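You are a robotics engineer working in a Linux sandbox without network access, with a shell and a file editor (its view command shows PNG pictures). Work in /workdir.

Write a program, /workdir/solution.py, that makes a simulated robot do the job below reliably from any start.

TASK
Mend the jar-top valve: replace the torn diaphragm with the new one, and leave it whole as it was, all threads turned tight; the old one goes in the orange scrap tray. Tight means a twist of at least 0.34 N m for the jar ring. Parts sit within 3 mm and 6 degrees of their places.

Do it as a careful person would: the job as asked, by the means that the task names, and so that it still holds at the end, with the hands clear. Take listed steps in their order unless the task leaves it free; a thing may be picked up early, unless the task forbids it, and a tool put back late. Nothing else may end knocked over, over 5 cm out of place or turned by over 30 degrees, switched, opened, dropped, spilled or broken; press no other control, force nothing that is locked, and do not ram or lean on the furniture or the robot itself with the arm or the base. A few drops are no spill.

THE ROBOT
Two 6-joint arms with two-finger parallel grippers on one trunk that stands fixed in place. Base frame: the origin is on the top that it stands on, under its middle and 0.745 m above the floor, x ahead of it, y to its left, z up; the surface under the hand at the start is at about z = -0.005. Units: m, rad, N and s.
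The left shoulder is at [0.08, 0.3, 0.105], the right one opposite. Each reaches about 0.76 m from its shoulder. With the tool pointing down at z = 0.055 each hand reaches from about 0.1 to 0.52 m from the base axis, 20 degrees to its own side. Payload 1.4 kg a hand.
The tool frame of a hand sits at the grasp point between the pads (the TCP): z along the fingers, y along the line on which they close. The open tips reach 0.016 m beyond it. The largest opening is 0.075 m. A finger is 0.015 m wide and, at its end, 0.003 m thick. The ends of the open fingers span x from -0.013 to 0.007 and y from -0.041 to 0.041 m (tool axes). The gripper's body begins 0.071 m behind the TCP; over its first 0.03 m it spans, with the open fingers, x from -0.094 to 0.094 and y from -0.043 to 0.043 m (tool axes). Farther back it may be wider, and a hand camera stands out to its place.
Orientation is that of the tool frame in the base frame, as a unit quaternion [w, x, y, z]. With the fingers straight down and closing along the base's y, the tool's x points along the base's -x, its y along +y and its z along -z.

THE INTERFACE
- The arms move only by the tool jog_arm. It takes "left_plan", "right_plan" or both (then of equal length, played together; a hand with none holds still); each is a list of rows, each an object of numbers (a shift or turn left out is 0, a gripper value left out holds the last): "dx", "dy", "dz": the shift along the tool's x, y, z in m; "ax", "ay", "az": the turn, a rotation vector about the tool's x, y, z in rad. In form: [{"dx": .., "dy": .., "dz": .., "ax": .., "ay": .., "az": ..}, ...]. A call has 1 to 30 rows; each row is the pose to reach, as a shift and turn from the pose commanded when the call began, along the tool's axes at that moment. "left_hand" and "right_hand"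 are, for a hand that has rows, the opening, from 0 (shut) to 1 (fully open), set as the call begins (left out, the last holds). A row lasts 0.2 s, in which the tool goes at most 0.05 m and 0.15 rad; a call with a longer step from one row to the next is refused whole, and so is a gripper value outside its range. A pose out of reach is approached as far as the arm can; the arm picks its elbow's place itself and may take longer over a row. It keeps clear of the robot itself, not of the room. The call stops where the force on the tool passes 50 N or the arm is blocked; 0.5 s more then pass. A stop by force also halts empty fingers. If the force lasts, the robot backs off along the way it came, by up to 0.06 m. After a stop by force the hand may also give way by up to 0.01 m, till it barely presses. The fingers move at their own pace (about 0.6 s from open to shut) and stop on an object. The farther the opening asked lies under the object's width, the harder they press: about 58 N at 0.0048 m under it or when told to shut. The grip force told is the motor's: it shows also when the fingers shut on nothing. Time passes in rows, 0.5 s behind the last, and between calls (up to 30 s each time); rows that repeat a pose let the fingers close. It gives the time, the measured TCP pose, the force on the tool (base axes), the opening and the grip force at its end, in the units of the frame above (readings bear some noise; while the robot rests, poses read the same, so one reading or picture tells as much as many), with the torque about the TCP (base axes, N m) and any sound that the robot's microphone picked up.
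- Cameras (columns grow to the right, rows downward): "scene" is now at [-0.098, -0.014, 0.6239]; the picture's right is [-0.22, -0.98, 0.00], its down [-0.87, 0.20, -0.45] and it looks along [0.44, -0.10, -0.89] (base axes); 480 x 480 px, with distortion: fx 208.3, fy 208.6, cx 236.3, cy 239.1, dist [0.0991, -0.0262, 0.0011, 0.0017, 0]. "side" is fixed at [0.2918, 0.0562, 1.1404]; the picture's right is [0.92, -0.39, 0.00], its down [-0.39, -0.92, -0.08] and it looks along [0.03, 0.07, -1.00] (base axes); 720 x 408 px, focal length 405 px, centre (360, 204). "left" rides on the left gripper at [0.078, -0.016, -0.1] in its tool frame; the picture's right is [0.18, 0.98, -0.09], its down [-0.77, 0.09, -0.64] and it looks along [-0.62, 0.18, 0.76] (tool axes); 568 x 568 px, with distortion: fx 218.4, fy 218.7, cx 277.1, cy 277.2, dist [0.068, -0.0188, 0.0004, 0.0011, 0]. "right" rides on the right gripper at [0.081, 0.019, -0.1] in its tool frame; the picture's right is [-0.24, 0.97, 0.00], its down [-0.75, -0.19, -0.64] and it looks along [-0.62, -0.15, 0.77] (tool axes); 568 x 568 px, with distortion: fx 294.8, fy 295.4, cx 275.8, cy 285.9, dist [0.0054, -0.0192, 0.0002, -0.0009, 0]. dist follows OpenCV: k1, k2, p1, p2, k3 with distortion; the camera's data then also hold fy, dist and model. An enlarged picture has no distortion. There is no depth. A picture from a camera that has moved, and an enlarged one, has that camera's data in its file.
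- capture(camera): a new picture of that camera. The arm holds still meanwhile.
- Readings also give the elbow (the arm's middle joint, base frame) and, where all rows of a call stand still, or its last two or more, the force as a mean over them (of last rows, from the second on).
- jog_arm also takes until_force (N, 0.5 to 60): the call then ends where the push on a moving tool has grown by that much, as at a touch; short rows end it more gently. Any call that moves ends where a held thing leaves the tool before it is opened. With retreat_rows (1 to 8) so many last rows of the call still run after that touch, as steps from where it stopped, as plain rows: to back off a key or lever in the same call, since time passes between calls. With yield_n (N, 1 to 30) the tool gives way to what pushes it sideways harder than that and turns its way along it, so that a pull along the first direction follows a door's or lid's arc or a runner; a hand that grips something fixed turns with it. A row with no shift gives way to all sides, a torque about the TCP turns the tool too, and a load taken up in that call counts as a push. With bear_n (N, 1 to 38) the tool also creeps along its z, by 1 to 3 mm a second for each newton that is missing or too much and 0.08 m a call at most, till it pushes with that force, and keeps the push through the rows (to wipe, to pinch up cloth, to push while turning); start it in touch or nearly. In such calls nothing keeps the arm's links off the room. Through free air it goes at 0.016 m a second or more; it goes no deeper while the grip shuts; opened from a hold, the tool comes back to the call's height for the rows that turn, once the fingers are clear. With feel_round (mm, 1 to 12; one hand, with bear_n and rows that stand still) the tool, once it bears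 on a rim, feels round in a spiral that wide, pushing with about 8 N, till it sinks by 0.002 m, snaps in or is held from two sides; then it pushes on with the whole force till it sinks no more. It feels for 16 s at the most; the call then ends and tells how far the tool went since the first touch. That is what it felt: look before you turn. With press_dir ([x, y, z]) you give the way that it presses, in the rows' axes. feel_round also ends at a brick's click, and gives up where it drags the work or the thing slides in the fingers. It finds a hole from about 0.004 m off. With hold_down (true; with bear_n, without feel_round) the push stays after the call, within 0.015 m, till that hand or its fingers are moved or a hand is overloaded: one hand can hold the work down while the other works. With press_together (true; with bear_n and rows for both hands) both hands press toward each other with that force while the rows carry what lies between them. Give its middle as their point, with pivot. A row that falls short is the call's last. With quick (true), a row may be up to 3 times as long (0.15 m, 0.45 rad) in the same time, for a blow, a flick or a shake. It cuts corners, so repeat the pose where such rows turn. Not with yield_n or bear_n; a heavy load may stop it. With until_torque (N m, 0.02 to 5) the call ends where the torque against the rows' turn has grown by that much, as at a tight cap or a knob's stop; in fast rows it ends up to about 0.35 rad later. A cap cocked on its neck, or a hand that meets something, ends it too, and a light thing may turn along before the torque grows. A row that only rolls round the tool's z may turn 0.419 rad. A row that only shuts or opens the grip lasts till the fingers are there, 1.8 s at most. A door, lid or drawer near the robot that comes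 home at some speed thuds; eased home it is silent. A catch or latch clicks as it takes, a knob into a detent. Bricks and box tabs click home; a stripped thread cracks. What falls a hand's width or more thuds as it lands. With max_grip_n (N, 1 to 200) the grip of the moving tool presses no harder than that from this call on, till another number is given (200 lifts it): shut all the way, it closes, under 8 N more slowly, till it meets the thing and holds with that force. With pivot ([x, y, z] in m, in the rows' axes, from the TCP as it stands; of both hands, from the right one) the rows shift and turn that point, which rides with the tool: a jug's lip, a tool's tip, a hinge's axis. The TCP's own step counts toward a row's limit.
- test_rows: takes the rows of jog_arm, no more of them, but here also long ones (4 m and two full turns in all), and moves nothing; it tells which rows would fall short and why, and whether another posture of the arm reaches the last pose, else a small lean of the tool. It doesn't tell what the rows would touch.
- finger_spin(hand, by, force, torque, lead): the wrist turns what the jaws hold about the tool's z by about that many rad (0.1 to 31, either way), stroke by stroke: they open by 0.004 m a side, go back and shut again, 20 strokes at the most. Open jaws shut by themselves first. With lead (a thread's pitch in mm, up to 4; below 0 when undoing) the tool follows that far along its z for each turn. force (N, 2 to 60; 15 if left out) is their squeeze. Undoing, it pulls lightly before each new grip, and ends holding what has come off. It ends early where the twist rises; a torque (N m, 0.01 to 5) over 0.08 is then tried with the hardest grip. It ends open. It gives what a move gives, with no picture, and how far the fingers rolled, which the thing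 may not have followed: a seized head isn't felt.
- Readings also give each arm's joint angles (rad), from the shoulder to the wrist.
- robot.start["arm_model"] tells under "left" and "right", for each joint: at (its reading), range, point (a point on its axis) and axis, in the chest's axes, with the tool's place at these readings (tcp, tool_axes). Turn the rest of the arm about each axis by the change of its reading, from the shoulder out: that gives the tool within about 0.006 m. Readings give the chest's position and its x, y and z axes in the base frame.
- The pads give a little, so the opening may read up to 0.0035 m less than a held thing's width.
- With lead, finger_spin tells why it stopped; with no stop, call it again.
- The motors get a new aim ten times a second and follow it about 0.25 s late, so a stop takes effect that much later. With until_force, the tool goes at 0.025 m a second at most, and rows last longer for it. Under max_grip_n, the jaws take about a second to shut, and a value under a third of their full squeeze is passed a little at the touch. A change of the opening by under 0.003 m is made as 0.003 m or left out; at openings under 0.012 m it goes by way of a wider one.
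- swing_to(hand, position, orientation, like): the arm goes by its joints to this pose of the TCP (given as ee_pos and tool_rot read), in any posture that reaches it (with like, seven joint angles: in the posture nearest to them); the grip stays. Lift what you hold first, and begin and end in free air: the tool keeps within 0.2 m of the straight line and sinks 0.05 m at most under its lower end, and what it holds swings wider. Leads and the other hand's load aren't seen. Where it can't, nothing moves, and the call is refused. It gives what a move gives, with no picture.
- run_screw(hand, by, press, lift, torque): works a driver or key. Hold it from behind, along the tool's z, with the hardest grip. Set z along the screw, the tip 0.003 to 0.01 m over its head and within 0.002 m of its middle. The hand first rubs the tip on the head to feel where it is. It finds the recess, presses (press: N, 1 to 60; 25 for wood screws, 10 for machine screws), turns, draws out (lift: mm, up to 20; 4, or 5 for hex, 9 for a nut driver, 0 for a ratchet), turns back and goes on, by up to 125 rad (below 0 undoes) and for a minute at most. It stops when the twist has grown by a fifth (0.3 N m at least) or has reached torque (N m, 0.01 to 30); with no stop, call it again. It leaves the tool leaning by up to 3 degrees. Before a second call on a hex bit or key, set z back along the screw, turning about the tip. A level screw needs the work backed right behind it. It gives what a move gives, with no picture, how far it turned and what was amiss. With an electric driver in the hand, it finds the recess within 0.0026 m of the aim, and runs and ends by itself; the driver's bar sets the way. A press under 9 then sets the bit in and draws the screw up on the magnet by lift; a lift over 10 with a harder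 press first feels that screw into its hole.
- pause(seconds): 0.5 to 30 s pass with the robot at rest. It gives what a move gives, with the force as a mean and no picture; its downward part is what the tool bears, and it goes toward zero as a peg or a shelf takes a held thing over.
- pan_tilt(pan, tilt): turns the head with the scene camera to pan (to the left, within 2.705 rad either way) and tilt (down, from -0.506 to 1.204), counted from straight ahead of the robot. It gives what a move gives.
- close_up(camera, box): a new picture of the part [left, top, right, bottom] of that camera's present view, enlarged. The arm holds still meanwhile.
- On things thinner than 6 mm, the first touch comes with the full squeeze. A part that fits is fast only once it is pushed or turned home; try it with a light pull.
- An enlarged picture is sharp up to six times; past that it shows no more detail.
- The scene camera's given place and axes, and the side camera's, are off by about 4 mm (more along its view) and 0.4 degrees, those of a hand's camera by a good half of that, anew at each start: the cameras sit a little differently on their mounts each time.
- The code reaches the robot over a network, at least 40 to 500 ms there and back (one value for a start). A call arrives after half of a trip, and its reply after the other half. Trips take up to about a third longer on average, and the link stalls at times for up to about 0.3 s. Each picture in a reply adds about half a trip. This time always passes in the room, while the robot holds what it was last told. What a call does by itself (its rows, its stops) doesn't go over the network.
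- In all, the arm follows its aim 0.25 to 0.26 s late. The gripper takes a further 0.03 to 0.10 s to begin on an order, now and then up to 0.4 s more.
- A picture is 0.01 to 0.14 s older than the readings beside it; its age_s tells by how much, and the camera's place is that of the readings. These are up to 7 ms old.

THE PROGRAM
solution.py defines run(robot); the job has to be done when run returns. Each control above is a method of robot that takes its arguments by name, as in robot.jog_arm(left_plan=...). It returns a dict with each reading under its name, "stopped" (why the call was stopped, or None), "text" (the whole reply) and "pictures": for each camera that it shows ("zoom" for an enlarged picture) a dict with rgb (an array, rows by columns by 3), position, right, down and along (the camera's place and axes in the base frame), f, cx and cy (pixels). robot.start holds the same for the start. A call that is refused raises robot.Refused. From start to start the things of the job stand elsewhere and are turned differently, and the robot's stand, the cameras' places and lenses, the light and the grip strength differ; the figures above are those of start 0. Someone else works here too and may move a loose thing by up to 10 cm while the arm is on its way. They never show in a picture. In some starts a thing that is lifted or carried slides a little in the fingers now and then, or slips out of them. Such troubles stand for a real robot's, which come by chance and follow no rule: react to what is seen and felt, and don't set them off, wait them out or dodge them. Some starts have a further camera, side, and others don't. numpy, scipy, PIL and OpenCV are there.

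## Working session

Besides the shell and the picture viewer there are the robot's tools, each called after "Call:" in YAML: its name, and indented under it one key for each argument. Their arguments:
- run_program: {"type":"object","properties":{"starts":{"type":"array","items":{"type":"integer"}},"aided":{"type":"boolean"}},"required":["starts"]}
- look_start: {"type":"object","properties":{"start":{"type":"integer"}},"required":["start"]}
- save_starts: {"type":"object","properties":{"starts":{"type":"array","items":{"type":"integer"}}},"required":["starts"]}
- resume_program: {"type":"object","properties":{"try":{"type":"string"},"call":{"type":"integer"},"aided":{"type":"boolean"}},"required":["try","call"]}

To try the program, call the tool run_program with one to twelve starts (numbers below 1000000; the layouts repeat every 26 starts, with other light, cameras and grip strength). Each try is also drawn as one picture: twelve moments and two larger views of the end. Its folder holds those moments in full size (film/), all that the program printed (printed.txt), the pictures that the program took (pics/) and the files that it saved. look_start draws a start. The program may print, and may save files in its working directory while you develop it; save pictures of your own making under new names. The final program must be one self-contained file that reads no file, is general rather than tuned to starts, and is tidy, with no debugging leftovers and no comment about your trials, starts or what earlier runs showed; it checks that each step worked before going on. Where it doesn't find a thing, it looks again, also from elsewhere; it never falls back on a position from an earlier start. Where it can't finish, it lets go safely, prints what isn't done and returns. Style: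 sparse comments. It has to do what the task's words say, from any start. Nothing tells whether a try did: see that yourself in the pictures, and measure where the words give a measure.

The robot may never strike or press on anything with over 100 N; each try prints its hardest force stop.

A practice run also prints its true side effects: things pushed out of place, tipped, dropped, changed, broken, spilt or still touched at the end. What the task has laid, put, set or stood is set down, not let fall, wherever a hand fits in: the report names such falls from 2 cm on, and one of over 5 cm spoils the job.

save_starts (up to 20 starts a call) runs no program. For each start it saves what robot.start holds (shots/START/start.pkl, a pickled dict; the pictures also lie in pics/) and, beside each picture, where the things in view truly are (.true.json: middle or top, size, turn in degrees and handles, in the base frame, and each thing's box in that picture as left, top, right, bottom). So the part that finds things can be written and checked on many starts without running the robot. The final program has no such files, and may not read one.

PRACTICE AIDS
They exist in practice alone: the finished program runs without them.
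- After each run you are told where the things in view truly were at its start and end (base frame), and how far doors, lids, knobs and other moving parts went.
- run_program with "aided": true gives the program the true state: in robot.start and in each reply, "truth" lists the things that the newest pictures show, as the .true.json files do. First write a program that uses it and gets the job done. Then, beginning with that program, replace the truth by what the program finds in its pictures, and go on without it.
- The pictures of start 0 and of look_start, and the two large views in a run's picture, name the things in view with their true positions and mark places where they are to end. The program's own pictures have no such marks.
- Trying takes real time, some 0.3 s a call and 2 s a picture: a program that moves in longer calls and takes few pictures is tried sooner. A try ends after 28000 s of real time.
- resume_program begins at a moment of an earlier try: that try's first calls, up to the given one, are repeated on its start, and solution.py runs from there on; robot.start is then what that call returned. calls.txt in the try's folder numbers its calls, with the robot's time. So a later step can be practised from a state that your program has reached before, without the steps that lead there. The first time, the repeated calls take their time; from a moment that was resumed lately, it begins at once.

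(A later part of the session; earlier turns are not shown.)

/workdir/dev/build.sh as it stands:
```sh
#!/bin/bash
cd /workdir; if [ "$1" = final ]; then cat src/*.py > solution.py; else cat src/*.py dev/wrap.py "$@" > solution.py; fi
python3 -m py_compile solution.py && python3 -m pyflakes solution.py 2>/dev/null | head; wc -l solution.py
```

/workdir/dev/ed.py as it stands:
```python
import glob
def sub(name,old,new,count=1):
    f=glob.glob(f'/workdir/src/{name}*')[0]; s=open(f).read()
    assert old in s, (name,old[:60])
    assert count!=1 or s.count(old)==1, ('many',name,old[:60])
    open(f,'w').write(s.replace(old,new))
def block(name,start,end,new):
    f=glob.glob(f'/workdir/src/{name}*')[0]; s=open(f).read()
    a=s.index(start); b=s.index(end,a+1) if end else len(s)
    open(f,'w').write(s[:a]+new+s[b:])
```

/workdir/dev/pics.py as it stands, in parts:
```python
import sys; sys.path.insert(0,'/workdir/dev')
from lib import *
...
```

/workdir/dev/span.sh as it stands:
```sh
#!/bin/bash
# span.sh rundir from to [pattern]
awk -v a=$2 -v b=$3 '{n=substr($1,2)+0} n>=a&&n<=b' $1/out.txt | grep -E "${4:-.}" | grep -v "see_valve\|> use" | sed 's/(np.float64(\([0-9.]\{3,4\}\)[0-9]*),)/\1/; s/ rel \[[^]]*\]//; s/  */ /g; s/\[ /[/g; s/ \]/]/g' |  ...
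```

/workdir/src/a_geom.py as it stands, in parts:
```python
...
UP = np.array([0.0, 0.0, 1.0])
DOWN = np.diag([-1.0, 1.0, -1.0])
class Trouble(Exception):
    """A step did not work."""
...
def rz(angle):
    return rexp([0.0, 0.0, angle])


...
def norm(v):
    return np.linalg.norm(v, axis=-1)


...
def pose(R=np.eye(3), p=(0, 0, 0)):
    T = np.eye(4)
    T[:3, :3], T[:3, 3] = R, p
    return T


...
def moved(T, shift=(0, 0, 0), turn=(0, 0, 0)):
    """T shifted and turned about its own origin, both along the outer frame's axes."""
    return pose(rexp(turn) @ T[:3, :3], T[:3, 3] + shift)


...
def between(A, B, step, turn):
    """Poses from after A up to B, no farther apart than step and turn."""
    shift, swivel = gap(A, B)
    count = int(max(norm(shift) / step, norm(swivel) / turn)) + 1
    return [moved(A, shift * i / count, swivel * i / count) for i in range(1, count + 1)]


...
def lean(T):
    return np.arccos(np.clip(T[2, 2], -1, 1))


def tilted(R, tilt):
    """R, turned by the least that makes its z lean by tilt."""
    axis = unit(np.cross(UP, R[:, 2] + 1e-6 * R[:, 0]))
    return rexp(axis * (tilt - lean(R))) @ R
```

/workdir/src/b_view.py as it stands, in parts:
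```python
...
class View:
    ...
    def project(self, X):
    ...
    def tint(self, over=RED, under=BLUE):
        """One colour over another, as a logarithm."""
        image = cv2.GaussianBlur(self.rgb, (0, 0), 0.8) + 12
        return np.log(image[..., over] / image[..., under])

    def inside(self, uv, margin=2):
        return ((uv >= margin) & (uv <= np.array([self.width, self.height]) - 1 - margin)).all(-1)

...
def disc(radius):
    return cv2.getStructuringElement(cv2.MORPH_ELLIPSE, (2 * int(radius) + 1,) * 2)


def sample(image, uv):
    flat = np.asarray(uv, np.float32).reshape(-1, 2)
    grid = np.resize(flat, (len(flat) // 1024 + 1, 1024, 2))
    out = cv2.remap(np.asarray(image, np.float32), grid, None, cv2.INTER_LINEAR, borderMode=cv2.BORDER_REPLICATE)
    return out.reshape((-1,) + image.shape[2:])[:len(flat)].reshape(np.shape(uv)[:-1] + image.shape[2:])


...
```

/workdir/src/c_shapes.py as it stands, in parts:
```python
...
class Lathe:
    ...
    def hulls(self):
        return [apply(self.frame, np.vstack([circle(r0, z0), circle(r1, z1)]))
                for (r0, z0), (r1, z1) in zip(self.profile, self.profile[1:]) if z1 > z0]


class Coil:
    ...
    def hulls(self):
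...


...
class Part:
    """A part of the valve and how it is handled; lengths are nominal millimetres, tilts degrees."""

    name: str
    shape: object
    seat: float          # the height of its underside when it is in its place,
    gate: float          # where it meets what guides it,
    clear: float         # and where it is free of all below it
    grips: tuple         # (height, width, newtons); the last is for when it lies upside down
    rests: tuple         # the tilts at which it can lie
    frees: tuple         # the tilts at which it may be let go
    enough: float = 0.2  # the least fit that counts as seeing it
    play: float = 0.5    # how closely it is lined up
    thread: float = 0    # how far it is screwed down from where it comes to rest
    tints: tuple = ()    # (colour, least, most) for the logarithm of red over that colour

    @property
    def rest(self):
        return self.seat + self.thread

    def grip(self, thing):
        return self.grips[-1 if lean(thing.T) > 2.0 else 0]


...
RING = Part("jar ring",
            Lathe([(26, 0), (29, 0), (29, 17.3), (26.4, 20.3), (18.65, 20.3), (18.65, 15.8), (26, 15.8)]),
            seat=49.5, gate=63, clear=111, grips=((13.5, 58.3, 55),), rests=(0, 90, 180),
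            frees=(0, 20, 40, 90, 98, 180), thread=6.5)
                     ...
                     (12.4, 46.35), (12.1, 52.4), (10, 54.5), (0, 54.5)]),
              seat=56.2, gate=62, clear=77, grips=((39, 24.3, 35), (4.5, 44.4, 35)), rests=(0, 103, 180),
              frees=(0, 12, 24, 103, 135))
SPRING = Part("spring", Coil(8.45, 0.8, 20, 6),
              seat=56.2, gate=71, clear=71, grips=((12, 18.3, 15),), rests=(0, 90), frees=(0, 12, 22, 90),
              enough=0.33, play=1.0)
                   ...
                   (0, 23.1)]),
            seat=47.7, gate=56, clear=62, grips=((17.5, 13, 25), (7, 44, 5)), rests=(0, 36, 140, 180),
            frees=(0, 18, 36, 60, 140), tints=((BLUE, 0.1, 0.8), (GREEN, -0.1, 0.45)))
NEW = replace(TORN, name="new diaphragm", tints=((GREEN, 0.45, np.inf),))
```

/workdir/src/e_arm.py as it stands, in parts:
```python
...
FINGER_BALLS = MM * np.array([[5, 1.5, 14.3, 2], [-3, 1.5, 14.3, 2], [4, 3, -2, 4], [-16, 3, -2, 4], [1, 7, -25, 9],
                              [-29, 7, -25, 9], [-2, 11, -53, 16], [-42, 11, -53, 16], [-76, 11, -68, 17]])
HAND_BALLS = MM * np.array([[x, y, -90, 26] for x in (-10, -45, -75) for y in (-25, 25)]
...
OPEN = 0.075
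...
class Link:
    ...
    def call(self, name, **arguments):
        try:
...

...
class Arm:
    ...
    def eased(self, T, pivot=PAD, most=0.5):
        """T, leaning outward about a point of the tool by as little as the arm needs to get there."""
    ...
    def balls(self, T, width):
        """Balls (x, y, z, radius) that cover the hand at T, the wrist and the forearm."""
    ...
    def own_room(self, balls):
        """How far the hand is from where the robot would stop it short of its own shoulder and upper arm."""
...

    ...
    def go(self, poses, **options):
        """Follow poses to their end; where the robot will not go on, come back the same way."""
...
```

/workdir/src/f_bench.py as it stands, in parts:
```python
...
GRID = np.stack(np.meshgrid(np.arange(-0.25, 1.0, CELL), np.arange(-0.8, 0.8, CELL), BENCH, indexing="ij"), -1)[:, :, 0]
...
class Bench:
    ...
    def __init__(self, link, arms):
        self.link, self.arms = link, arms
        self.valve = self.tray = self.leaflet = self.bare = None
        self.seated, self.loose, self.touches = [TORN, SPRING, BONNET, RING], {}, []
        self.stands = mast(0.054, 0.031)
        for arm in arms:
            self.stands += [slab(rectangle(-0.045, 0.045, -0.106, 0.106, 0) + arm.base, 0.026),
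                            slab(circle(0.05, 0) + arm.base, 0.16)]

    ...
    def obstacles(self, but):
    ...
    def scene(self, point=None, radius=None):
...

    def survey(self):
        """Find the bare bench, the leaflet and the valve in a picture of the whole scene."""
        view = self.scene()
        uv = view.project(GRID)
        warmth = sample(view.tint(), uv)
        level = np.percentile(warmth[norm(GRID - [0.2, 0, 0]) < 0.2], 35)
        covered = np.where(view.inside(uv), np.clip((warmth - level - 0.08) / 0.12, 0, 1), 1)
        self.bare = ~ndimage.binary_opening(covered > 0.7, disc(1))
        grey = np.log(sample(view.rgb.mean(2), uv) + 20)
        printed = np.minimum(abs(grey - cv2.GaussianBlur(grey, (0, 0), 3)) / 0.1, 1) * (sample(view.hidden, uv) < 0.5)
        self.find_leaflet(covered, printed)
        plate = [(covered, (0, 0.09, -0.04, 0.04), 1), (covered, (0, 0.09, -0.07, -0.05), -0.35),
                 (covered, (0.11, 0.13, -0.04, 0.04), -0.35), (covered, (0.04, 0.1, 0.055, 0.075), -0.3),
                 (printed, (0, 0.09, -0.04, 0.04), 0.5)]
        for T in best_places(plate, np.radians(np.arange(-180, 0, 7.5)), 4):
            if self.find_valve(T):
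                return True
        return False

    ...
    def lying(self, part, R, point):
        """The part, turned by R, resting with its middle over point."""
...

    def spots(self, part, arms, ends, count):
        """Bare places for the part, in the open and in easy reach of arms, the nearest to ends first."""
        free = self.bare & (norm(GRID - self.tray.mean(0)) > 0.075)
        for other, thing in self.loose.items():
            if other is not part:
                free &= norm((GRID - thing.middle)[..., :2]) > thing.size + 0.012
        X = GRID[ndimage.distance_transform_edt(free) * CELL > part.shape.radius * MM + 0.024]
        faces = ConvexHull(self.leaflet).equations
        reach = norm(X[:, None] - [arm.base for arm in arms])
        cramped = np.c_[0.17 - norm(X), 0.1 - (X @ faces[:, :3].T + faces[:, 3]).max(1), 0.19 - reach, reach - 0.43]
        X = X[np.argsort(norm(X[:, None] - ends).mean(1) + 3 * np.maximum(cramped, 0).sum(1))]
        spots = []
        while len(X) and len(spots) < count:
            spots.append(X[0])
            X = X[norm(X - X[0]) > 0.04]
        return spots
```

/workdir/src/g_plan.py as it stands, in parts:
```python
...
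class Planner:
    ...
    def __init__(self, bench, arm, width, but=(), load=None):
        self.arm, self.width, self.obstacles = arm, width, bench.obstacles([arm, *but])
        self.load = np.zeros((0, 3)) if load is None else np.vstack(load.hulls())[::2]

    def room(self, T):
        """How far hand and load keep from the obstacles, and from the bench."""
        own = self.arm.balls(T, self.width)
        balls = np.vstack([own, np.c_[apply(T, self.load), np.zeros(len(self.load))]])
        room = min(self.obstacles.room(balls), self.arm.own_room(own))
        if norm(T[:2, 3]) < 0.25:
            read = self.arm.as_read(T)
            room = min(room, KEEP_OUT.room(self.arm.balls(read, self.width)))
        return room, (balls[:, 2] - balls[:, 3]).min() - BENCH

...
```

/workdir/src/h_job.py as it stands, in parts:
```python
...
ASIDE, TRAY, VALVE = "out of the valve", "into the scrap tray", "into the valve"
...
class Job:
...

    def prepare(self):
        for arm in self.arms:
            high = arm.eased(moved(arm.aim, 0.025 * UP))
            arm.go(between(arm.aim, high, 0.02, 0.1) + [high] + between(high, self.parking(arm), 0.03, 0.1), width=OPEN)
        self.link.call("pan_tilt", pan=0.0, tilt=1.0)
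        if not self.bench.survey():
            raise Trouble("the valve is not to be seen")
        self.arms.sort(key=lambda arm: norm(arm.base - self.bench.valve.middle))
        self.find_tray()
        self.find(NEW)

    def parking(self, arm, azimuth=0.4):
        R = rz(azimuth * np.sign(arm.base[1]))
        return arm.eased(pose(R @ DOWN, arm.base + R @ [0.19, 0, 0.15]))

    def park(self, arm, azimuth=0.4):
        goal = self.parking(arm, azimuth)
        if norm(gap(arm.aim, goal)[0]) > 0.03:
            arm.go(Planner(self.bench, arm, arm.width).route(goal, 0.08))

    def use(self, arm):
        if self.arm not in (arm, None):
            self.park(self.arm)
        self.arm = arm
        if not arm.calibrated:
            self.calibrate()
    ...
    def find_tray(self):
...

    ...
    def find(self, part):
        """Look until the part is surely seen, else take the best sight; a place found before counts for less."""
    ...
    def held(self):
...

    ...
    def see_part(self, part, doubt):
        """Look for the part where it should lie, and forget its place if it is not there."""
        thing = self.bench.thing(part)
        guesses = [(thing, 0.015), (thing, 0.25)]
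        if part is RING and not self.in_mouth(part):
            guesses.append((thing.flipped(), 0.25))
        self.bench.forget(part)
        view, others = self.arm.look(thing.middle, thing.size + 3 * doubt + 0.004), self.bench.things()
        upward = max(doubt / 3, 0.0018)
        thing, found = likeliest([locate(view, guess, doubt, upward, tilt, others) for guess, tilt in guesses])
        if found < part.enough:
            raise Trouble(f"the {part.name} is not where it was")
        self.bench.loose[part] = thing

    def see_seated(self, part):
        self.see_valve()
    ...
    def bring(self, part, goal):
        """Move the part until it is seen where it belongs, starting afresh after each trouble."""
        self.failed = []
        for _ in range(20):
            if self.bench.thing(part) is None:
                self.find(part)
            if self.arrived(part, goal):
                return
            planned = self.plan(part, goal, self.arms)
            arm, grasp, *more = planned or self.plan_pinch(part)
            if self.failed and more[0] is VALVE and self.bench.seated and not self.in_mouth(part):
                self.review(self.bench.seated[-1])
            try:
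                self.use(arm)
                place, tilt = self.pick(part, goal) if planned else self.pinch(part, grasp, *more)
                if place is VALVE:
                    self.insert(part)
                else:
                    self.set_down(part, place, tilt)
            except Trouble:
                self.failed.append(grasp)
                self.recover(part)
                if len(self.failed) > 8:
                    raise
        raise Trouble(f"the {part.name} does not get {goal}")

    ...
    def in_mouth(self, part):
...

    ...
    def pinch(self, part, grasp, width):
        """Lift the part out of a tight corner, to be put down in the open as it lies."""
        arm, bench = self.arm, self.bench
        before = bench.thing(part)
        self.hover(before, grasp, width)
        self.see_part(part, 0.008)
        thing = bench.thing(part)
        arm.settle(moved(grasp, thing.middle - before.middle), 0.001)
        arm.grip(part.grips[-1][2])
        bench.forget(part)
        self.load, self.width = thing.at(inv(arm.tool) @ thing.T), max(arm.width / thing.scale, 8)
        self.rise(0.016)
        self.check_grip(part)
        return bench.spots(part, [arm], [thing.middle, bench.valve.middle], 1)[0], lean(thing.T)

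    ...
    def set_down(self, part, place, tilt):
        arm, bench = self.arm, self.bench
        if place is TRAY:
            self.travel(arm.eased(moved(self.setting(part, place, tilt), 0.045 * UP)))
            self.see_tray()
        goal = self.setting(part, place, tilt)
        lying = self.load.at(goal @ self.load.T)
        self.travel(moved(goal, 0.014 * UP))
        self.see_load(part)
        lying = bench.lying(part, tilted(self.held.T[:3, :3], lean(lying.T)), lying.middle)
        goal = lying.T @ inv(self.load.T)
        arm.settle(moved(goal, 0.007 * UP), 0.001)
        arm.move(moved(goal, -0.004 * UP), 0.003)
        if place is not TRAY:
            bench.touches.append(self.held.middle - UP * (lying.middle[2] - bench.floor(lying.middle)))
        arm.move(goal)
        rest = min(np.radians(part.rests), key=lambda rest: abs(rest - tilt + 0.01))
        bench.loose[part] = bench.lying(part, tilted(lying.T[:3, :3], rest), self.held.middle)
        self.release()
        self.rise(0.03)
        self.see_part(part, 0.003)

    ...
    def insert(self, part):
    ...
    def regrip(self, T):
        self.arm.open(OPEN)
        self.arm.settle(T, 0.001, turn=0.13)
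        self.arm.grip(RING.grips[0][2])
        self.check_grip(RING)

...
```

```bash
cd /workdir && dev/span.sh runs/024_start4 316 440 "plan|>|TROUBLE|fit" | cut -c1-130 | awk '/fit/{n++; if(n%2==0 && $0!~/dt [0-9][0-9]/) next} {print}' | head -70
```

```text
[316] < plan left h -117 lean 23 [346. 304. -5.] 0.38 (1.7s)
[316] > pick spring into the valve
[316] < plan left h -117 lean 23 [346. 304. -5.] 0.38 (1.7s)
[318] fit#1034 see_part spring q=0.59 d [1.5 0.2 -0.1] dt 1.3 low [-66.1 88.7 9.1] lean 89.7 ERR [1.7 -0.8 -0.4] tilt 90
[324] fit#1036 see_part spring q=0.60 d [0.1 -0.7 -0.1] dt 1.2 low [-65.3 88.9 8.9] lean 89.0 ERR [1.8 -1.5 -0.5] tilt 90
[329] fit#1038 see_load spring q=0.49 d [-0.4 -0.6 -0.2] dt 0.8 low [-65.5 86.9 8.7] lean 89.2 ERR [0.8 -2.3 -0.8] tilt 90
[330] > set_down spring [346. 304. -5.] 
[333] fit#1040 see_load spring q=0.65 d [-0.1 -0.1 -0.6] dt 0.8 low [-140.2 16.4 17.7] lean 22.5 ERR [4.7 0.7 0.4] tilt 158
[341] fit#1042 see_part spring q=0.49 d [2.7 2.5 -0.1] dt 0.6 low [-139. 19.4 8.1] lean 0.6
[341] fit#1043 see_part spring q=0.61 d [2.4 2.1 -0.] dt 11.3 low [-136.9 18.1 8.3] lean 11.3
[341] < plan left h 13 lean 8 into the valve 0.0 
[344] fit#1045 see_part dia q=0.63 d [-0.8 0.2 0.1] dt 0.1 low [-0.1 -0.7 47.8] lean 0.1
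[344] > pick spring into the valve
[344] < plan left h 13 lean 8 into the valve 0.0 
[346] fit#1047 see_part spring q=0.39 d [-6.2 -2.2 -0.] dt 1.0 low [-134.5 12.7 8.6] lean 11.1
[346] fit#1048 see_part spring q=0.49 d [-5.2 -1.4 0.] dt 17.1 low [-137.2 15.7 8.5] lean 7.3
[346] < plan left h 39 lean 4 into the valve 0.0 
[348] fit#1049 see_part spring q=0.49 d [0.9 -2.6 -0.1] dt 0.6 low [-134.8 16.6 8.4] lean 7.0
[352] fit#1051 see_part spring q=0.39 d [-0.6 -1.3 -0.2] dt 1.1 low [-133.6 16.3 8.3] lean 8.1
[352] fit#1052 see_part spring q=0.52 d [-1. -1.8 0.1] dt 10.4 low [-134.6 16.7 8.8] lean 16.2
[359] fit#1053 see_load spring q=0.48 d [1.9 0.1 0.1] dt 1.0 low [-134.8 18.5 8.9] lean 16.7 ERR [0.2 -3.9 8.6] tilt 174
[360] > insert spring
[366] fit#1056 see_load spring q=0.35 d [-0. 0.2 -0.5] dt 0.9 low [-0.5 0.9 77.7] lean 0.7 ERR [-1.8 -3.6 8.6] tilt 162
[366] fit#1057 see_load spring q=0.43 d [0.1 -0.2 -2.6] dt 24.9 low [3.7 -0.3 76.7] lean 24.8 ERR [-1.7 -3.9 6.6] tilt 162
[370] fit#1059 see_load spring q=0.44 d [0.2 -0. -0.1] dt 1.0 low [2.1 -0.1 77.7] lean 0.9 ERR [-3. -5.8 3.6] tilt 171
[374] fit#1062 see_load spring q=0.46 d [-0. -0.1 0.1] dt 0.4 low [0.4 -0.1 78.9] lean 0.5 ERR [-2.8 -6. 3.9] tilt 171
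[378] fit#1065 see_load spring q=0.43 d [-0.1 0.1 0.1] dt 0.8 low [-0.4 0.3 75.3] lean 1.1 ERR [-2.4 -5.2 4.] tilt 171
[381] fit#1068 see_load spring q=0.28 d [0.2 0. 5.] dt 0.4 low [-3.6 2.1 72.3] lean 1.1 ERR [-2.7 -4.5 4.9] tilt 153
[381] fit#1069 see_load spring q=0.41 d [-0.2 0.2 3.] dt 19.5 low [-2.1 -1.2 70.9] lean 18.7 ERR [-3.1 -4.3 2.9] tilt 153
[385] fit#1071 see_load spring q=0.37 d [-0.1 0.1 4.3] dt 1.4 low [0.1 -0.6 80.4] lean 2.3 ERR [-4.3 -4.3 5.4] tilt 170
[389] fit#1074 see_load spring q=0.35 d [0.1 0. -0.1] dt 0.3 low [0.6 0.1 78.] lean 0.7 ERR [-4.8 -3.4 5.9] tilt 169
[395] fit#1077 see_load spring q=0.32 d [0.1 -0.1 0.1] dt 0.4 low [-0.5 0. 74.4] lean 0.6 ERR [-5.1 -3.4 6.2] tilt 169
[395] TROUBLE in insert the spring is not seen in the fingers
[395] > recover spring
[396] > set_down spring [334. 304. -5.] 
[398] fit#1079 see_load spring q=0.37 d [0.1 -0. 0.] dt 0.2 low [-136. 5.9 20.7] lean 1.1 ERR [-1.8 -2.5 5.3] tilt 169
[404] fit#1081 see_part spring q=0.44 d [-0.6 -3.7 -0.2] dt 1.2 low [-132.8 4.1 6.9] lean 1.2 ERR [-1.5 -2. 7.7] tilt 180
[404] < plan left h 18 lean 1 into the valve 0.0 
[407] fit#1084 see_part dia q=0.60 d [-0.5 -0.3 -0.5] dt 0.1 low [0.3 -0.4 47.2] lean 0.1 ERR [0.5 -0.3 0.] tilt 0
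[407] > pick spring into the valve
[407] < plan left h -27 lean 1 into the valve 0.0 
[409] fit#1086 see_part spring q=0.46 d [-1.2 3.2 -0.2] dt 1.3 low [-136.1 4.6 7.7] lean 1.6 ERR [-0.9 1.3 8.7] tilt 180
[409] < plan left h 38 lean 2 into the valve 0.0 
[411] fit#1088 see_part spring q=0.53 d [2. -3.5 -0.1] dt 0.8 low [-133.6 7.9 7.6] lean 7.1 ERR [1.4 -1.7 8.5] tilt 180
[411] < plan left h 36 lean 3 into the valve 0.0 
[413] fit#1090 see_part spring q=0.57 d [-0.1 -1.4 0.1] dt 0.1 low [-132.9 7.7 8.] lean 10.4 ERR [1.2 -3.4 8.8] tilt 180
[417] fit#1092 see_part spring q=0.51 d [-0.4 -0.2 -0.2] dt 0.9 low [-132.8 7.4 7.8] lean 11.3 ERR [0.8 -3.6 8.6] tilt 180
[420] fit#1094 see_load spring q=0.49 d [0.6 -0.1 0.] dt 0.3 low [-133.9 7.8 8.1] lean 15.6 ERR [0.4 -3.8 7.7] tilt 177
[421] > insert spring
[426] fit#1097 see_load spring q=0.38 d [0. 0.2 -0.1] dt 0.5 low [-1.7 0.3 76.6] lean 0.4 ERR [-2.4 -3.5 8.5] tilt 165
[426] fit#1098 see_load spring q=0.40 d [0.1 0.1 -1.9] dt 19.2 low [1. -1.8 75.5] lean 19.4 ERR [-2.4 -3.6 6.7] tilt 165
[430] fit#1100 see_load spring q=0.38 d [0.1 -0.1 0.8] dt 0.5 low [0.5 -0.4 79.3] lean 0.8 ERR [-1.9 -2.9 9.3] tilt 164
[430] fit#1101 see_load spring q=0.40 d [0.1 -0.1 -2.4] dt 21.0 low [3.3 -2.6 77.] lean 21.0 ERR [-1.9 -2.9 6.1] tilt 164
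[433] fit#1103 see_load spring q=0.45 d [0. 0.2 0.1] dt 0.6 low [0.7 -0.5 74.8] lean 1.1 ERR [-1.8 -3.2 9.6] tilt 165
[436] fit#1106 see_load spring q=0.49 d [0.4 0. 2.8] dt 2.0 low [2.2 -2.5 68.4] lean 1.7 ERR [-2.6 -3.6 9.8] tilt 168
```

```bash
cd /workdir && dev/span.sh runs/024_start4 331 340 follow | cut -c1-130; echo; dev/span.sh runs/024_start24 357 377 "follow|plan|load" | cut -c1-130 | tail -14; echo; for d in runs/023_* runs/024_*; do awk -v d=$d '/> set_down/{s=1} /> (pick|bring|find)/{s=0} s&&/follow/{match($0,/lean [0-9]+/); l=substr($0,RSTART+5,RLENGTH-5)+0; match($0,/err \[[^]]*\]/); split(substr($0,RSTART+5,RLENGTH-6),e," "); if(l>20&&e[3]>3.5) print substr(d,6),$0}' $d/out.txt; done | sed 's/  */ /g; s/< follow//' | cut -c1-135
```

```text
[332] < follow l at [345.4 309.8 33.6] h 79 lean 44 err [-1.5 -0.1 1.3] [0.2 0.1 -0.2] F [-0.4 -0.5 1.] Mz -0.02 w 19.7 
[334] < follow l at [345. 309.6 26.9] h 79 lean 45 err [-2.1 -0.6 1.] [0.1 0.6 -0.2] F [-4.2 -2.4 1.7] Mz 0.0 w 19.7 
[335] < follow l at [346.4 309.1 27.5] h 79 lean 45 err [-0.7 -1. 1.7] [-0.1 0.4 0.] F [1.9 2.3 0.4] Mz -0.01 w 19.7 
[336] < follow l at [346.3 310.1 27.4] h 79 lean 45 err [-0.8 0. 1.5] [-0.2 0.5 0.1] F [-2.1 -1.3 0.9] Mz 0.05 w 19.9 
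[337] < follow l at [346.8 310.5 27.3] h 80 lean 45 err [-0.3 0.4 12.4] [-0.2 0.8 0.4] F [0. -0.3 6.8] Mz -0.13 w 19.7 
[338] < follow l at [346.8 310. 27.4] h 80 lean 45 err [-0.3 -0.1 8.5] [-0.2 0.8 0.4] F [-2. -0.9 5.8] Mz -0.05 w 19.7 
[339] < follow l at [349.6 310.5 28.1] h 80 lean 45 err [2.6 0.4 9.3] [-0.4 0. 0.5] F [1.2 0.9 6.3] Mz -0.13 w 31.7 
[340] < follow l at [348.8 310.9 45.2] h 80 lean 45 err [1.7 0.8 -3.7] [-0.4 0.1 0.3] F [0.3 -0.2 -1.1] Mz 0.03 w 31.7 

[365] < follow l at [209. 156.2 16.3] h 42 lean 23 err [-0. 0.2 -0.7] [0.2 -0. 0.] F [-0.5 0.5 -0.4] Mz 0.0 w 31.0 
[366] < follow l at [208.7 156. 15.8] h 42 lean 23 err [-0.3 0. -1.2] [0.3 0.1 -0.] F [-0.4 1.7 0.4] Mz 0.02 w 18.5 
[367] fit#3801 see_load spring q=0.36 d [0.7 0.3 0.1] dt 0.6 low [-37.3 -85.1 6.5] lean 65.1 ERR [1.3 -0.6 1.7] tilt 90
[367] fit#3802 see_load spring q=0.41 d [0.6 0.9 0.] dt 4.6 low [-38.5 -85.6 6.6] lean 66.0 ERR [1.2 -0. 1.6] tilt 90
[368] < follow l at [209.1 156.5 30.7] h 42 lean 23 err [0.1 0.5 -2.3] [0.1 -0. -0.1] F [0.2 -0.6 -1.2] Mz -0.01 w 18.5 
[369] < follow l at [261.3 308.3 33.5] h 14 lean 21 err [1.6 -0.7 -0.1] [0. -0.2 -0.1] F [-2.3 -1.3 1.3] Mz 0.0 w 18.5 
[370] fit#3803 see_load spring q=0.30 d [-0.5 -0.1 -4.7] dt 0.9 low [-173.9 -23.8 12.4] lean 21.6 ERR [-0. 0.5 -5.1] tilt 47
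[370] fit#3804 see_load spring q=0.40 d [-0.1 -0.3 -0.8] dt 27.2 low [-174.6 -27.9 15.9] lean 10.4 ERR [0.3 0.3 -1.2] tilt 47
[371] < follow l at [262.2 306.7 25.5] h 14 lean 25 err [0.9 -0.7 -1.7] [-0.3 -0.5 0.2] F [-1.5 1. -0.2] Mz 0.01 w 18.5 
[372] < follow l at [262.1 307.2 26.3] h 14 lean 25 err [0.8 -0.2 -0.9] [0. -0.3 -0.2] F [0.1 1.7 -0.4] Mz 0.01 w 18.5 
[373] < follow l at [261.9 307.8 20.4] h 14 lean 26 err [0.6 0.4 4.2] [-0.1 -0.1 -0.1] F [1. -0.6 3.6] Mz 0.01 w 18.5 
[374] < follow l at [262. 307.6 20.6] h 14 lean 26 err [0.7 0.2 0.4] [-0.1 -0.1 -0.1] F [0. -0.8 0.2] Mz 0.03 w 18.5 
[375] < follow l at [261.4 307.8 20.1] h 14 lean 26 err [0.2 0.4 -0.1] [0. 0.3 -0.1] F [0. 0.2 0.4] Mz 0.02 w 31.4 
[376] < follow l at [261. 307.3 48.4] h 14 lean 26 err [-0.3 -0.1 -1.8] [-0.1 0.7 -0.3] F [0.2 0.1 -1.4] Mz -0.03 w 31.4 

023_start12 [971]  l at [286.5 318.7 29.6] h 46 lean 42 err [0.8 0.2 4.4] [ 0. -0.3 0.1] F [-0.2 0.6 2.5] Mz -0.09 w 54.6 
023_start12 [1015]  l at [264.9 290.6 27.4] h -53 lean 55 err [-0.3 -1.2 4. ] [-0.6 0.2 0.3] F [-0.9 3.4 5.8] Mz -0.06 w 54.2 
023_start15 [160]  r at [194.7 110.8 124.2] h 85 lean 40 err [0.2 0.7 4.1] [-0.2 -0. -0.1] F [ 0.9 1.8 -0.7] Mz -0.02 w 74.9 
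023_start16 [336]  l at [210.1 -32.5 50.4] h -154 lean 45 err [ 0.6 -0.5 6.3] [-0.2 -0.5 0.1] F [-0.5 0.8 3.1] Mz 0.06 w 23.1 
023_start17 [292]  r at [212.7 -18.5 48.7] h 156 lean 51 err [1. 1.2 5.7] [-0.1 -0.6 0.5] F [ 0.8 -1.4 2.7] Mz -0.01 w 21.1 
023_start19 [157]  r at [263.5 141. 146.9] h 65 lean 23 err [-0.2 -0. 4.5] [ 0.1 -0. -0.1] F [-0.8 -2. -0.7] Mz -0.03 w 74.9 
023_start19 [163]  r at [265.9 140.4 146.7] h 65 lean 23 err [ 2.1 -0.7 4.3] [ 0.2 0.2 -0.2] F [-0.2 -2.1 -0.5] Mz -0.04 w 74.9 
023_start19 [325]  l at [208.7 61.3 43.7] h -16 lean 61 err [ 2.3 -6.1 6.6] [-1.2 -0.8 0.4] F [0.5 1.2 2.9] Mz -0.04 w 24.6 
023_start21 [367]  l at [242.2 99.7 33.6] h -17 lean 57 err [ 0.7 -0.5 5.3] [-0.2 -0.2 -0.2] F [-0.2 0.7 4. ] Mz -0.03 w 61.6 
023_start21 [423]  l at [234.1 60.9 41.1] h -29 lean 51 err [ 1.5 -1.9 4.2] [-0.8 -0.5 -0.3] F [-0.7 -0.3 2.2] Mz -0.05 w 59.6 
023_start22 [250]  l at [278.1 338.3 20.8] h 91 lean 42 err [0.4 0.6 7.8] [ 0.3 -0.2 0.2] F [ 0.1 -0.1 7.2] Mz -0.11 w 19.1 
023_start22 [251]  l at [278.2 338.2 21.1] h 91 lean 42 err [0.5 0.5 4.1] [ 0.3 -0.2 0.2] F [1. 0.2 3.6] Mz -0.11 w 19.1 
023_start22 [252]  l at [278.2 338.2 21. ] h 91 lean 42 err [0.5 0.4 4. ] [ 0.3 -0. 0.1] F [ 0.8 -1. 2.7] Mz -0.05 w 32.0 
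023_start22 [426]  l at [248.1 42.1 49.4] h -145 lean 57 err [ 0.6 -0.1 8. ] [-0.2 -0.3 -0.1] F [-1.5 0. 3.9] Mz -0.15 w 23.8 
023_start22 [427]  l at [248.2 42.1 49.7] h -145 lean 57 err [ 0.7 -0.1 4.3] [-0.2 -0.3 -0.1] F [-0.2 1.5 1.7] Mz -0.01 w 23.8 
023_start22 [428]  l at [248.3 42.9 51. ] h -145 lean 58 err [0.7 0.7 5.7] [ 0.5 -0.4 -0.3] F [0.2 1.6 1.3] Mz -0.04 w 44.6 
024_start0 [73]  l at [264.7 143.4 16.8] h -8 lean 23 err [ 0.3 -0.6 4.5] [-0.1 -0.3 0.2] F [-0.8 -0.1 4.7] Mz 0.05 w 54.6 
024_start0 [340]  l at [371.2 269. 25.5] h 84 lean 46 err [-1.1 0.3 10.5] [ 0.1 -0.2 -0.1] F [-1.4 -0.6 6. ] Mz 0.12 w 17.3 
024_start0 [341]  l at [371.2 268.8 25.8] h 84 lean 46 err [-1.1 0.1 6.8] [ 0.1 -0.2 -0.1] F [-0.8 -0.5 5.3] Mz 0.08 w 17.5 
024_start0 [342]  l at [369.3 268.3 26.7] h 84 lean 46 err [-2.9 -0.4 7.7] [-0.1 0.5 -0. ] F [-0.7 0.1 4.5] Mz 0.27 w 30.3 
024_start18 [230]  l at [231.7 203. 25.6] h 61 lean 44 err [ 1.1 -0.4 3.9] [ 0.3 -0.4 0. ] F [0.7 0.9 2.3] Mz -0.12 w 40.0 
024_start18 [231]  l at [233.4 203.3 26.2] h 61 lean 44 err [ 2.8 -0.1 4.5] [ 0.2 -0.6 -0. ] F [ 1.1 -0.4 2.8] Mz -0.25 w 65.9 
024_start18 [447]  l at [194. 152.8 50. ] h 58 lean 56 err [-0.7 -0.8 4.2] [-0.3 0.8 0.5] F [-0.4 -0.2 2.5] Mz -0.06 w 24.1 
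024_start23 [205]  l at [324.1 438.6 16.4] h -17 lean 44 err [ 0.9 -0. 4.2] [ 0.2 -0.5 -0.1] F [ 0.1 -0.7 3. ] Mz 0.03 w 17.5 
024_start24 [373]  l at [261.9 307.8 20.4] h 14 lean 26 err [0.6 0.4 4.2] [-0.1 -0.1 -0.1] F [ 1. -0.6 3.6] Mz 0.01 w 18.5 
024_start4 [337]  l at [346.8 310.5 27.3] h 80 lean 45 err [-0.3 0.4 12.4] [-0.2 0.8 0.4] F [ 0. -0.3 6.8] Mz -0.13 w 19.7 
024_start4 [338]  l at [346.8 310. 27.4] h 80 lean 45 err [-0.3 -0.1 8.5] [-0.2 0.8 0.4] F [-2. -0.9 5.8] Mz -0.05 w 19.7 
024_start4 [339]  l at [349.6 310.5 28.1] h 80 lean 45 err [2.6 0.4 9.3] [-0.4 0. 0.5] F [1.2 0.9 6.3] Mz -0.13 w 31.7 
024_start4 [400]  l at [328.9 300. 17.4] h 38 lean 21 err [ 0.2 -0.1 4. ] [-0.2 -0.8 0.1] F [-0.1 -0.7 9. ] Mz 0.1 w 19.0 
```

```bash
cd /workdir/dev && cat > /tmp/e.py <<'E'
import sys; sys.path.insert(0,'/workdir/dev')
from ed import *
sub('e','[-76, 11, -68, 17]','[-81, 11, -61, 17]')
# grips by tilt
sub('c','# (height, width, newtons); the last is for when it lies upside down','# (up to which tilt, height, width, newtons)')
sub('c','''        return self.grips[-1 if lean(thing.T) > 2.0 else 0]
''','''        return next(grip for most, *grip in self.grips if np.degrees(lean(thing.T)) <= most)

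    @property
    def force(self):
        return min(grip[-1] for grip in self.grips)
''')
sub('c','grips=((13.5, 58.3, 55),)','grips=((180, 13.5, 58.3, 55),)')
sub('c','''grips=((39, 24.3, 35), (4.5, 44.4, 35)), rests=(0, 103, 180),
              frees=''','''grips=((60, 39, 24.3, 35), (115, 44, 24.3, 35), (180, 4.5, 44.4, 35)),
              rests=(0, 103, 180), frees=''')
sub('c','grips=((12, 18.3, 15),)','grips=((180, 12, 18.3, 15),)')
sub('c','grips=((17.5, 13, 25), (7, 44, 5))','grips=((115, 17.5, 13, 25), (180, 7, 44, 5))')
sub('h','arm.grip(part.grips[-1][2])','arm.grip(part.force)')
sub('h','self.arm.grip(RING.grips[0][2])','self.arm.grip(RING.force)')
# the bench's edges
sub('f','self.valve = self.tray = self.leaflet = self.bare = None','self.valve = self.tray = self.leaflet = self.bare = self.edges = None')
block('f','    def survey(self):','        grey = np.log','''    def find_top(self, view):
        """Find the bare bench and its edges, beyond which there may be walls. Gives a map of what covers it."""
        uv = view.project(GRID)
        warmth = sample(view.tint(), uv)
        level = np.percentile(warmth[norm(GRID - [0.2, 0, 0]) < 0.2], 35)
        covered = np.where(view.inside(uv), np.clip((warmth - level - 0.08) / 0.12, 0, 1), 1)
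        self.bare = ~ndimage.binary_opening(covered > 0.7, disc(1))
        top = GRID[ndimage.binary_opening(covered < 0.7, disc(4))]
        free = np.vstack([top, top - [0.5, 0, 0], *(hull for arm in self.arms for hull in arm.hulls())])
        self.edges = ConvexHull(free[:, :2]).equations
        return covered

    def edge_room(self, balls):
        return -((balls[:, :2] @ self.edges[:, :2].T + self.edges[:, 2]).max(1) + balls[:, 3]).max()

    def survey(self):
        """Find the leaflet and the valve in a picture of the whole scene."""
        view = self.scene()
        uv, covered = view.project(GRID), self.find_top(view)
''')
sub('f','''    def spots(self, part''','''    def rested(self, part, R, point):
        """The part as it comes to rest over point when it is let go turned by R."""
        rest = min(np.radians(part.rests), key=lambda rest: abs(rest - lean(R) + 0.01))
        return self.lying(part, tilted(R, rest), point)

    def spots(self, part''')
sub('g','''        self.arm, self.width, self.obstacles = arm, width, bench.obstacles([arm, *but])
''','''        self.bench, self.arm, self.width, self.obstacles = bench, arm, width, bench.obstacles([arm, *but])
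''')
sub('g','self.arm.own_room(own))','self.arm.own_room(own), self.bench.edge_room(own) + 0.01)')
block('h','    def prepare(self):','    def park(self','''    def prepare(self):
        self.link.call("pan_tilt", pan=0.0, tilt=1.0)
        self.bench.find_top(self.bench.scene())
        for arm in self.arms:
            high = arm.eased(moved(arm.aim, 0.025 * UP))
            arm.go(between(arm.aim, high, 0.02, 0.1) + [high] + between(high, self.parking(arm), 0.03, 0.1), width=OPEN)
        for pan, tilt in ((0.0, 1.0), (0.3, 0.9), (-0.3, 0.9)):
            self.link.call("pan_tilt", pan=pan, tilt=tilt)
            if self.bench.survey():
                break
        else:
            raise Trouble("the valve is not to be seen")
        self.arms.sort(key=lambda arm: norm(arm.base - self.bench.valve.middle))
        self.find_tray()
        self.find(NEW)

    def parking(self, arm, azimuth=0.4):
        """The hand drawn in and swung outward by azimuth, or by as much of it as keeps it over the bench."""
        for angle in np.linspace(azimuth, 0, 9) * np.sign(arm.base[1]):
            T = arm.eased(pose(rz(angle) @ DOWN, arm.base + rz(angle) @ [0.19, 0, 0.15]))
            if self.bench.edge_room(arm.balls(T, OPEN)) > 0.005:
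                break
        return T

''')
sub('h','''        self.bench.loose[part] = thing

    def see_seated''','''        if part is SPRING and not self.bench.in_mouth(thing.middle):
            thing = self.bench.rested(part, thing.T[:3, :3], thing.middle)
        self.bench.loose[part] = thing

    def see_seated''')
sub('h','''        if place is not TRAY:
            bench.touches''','''        if place is not TRAY and tilt == 0 and lean(goal) > np.pi - 0.5:
            bench.touches''')
sub('h','''        rest = min(np.radians(part.rests), key=lambda rest: abs(rest - tilt + 0.01))
        bench.loose[part] = bench.lying(part, tilted(lying.T[:3, :3], rest), self.held.middle)
''','''        bench.loose[part] = bench.rested(part, tilted(lying.T[:3, :3], tilt), self.held.middle)
''')
sub('h','for _ in range(20):','for _ in range(24):')
sub('h','len(self.failed) > 8','len(self.failed) > 10')
E
python3 /tmp/e.py && cd .. && dev/build.sh && grep -n "def retire" -A22 src/h_job.py
```

```text
1864 solution.py
595:    def retire(self):
596-        """Get the hands clear of the work."""
597-        for arm in self.arms:
598-            try:
599-                self.park(arm)
600-            except Trouble as trouble:
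601-                print(f"The {arm.side} hand is not drawn back: {trouble}.")
602-
603-
604-def run(robot):
605-    job = Job(robot)
606-    steps = list(STEPS)
607-    try:
608-        job.prepare()
609-        while steps:
610-            job.bring(*steps[0])
611-            steps.pop(0)
612-    except Trouble as trouble:
613-        print(f"Stopped: {trouble}. Not done:", "; ".join(f"{part.name} {goal}" for part, goal in steps))
614-    job.retire()
```

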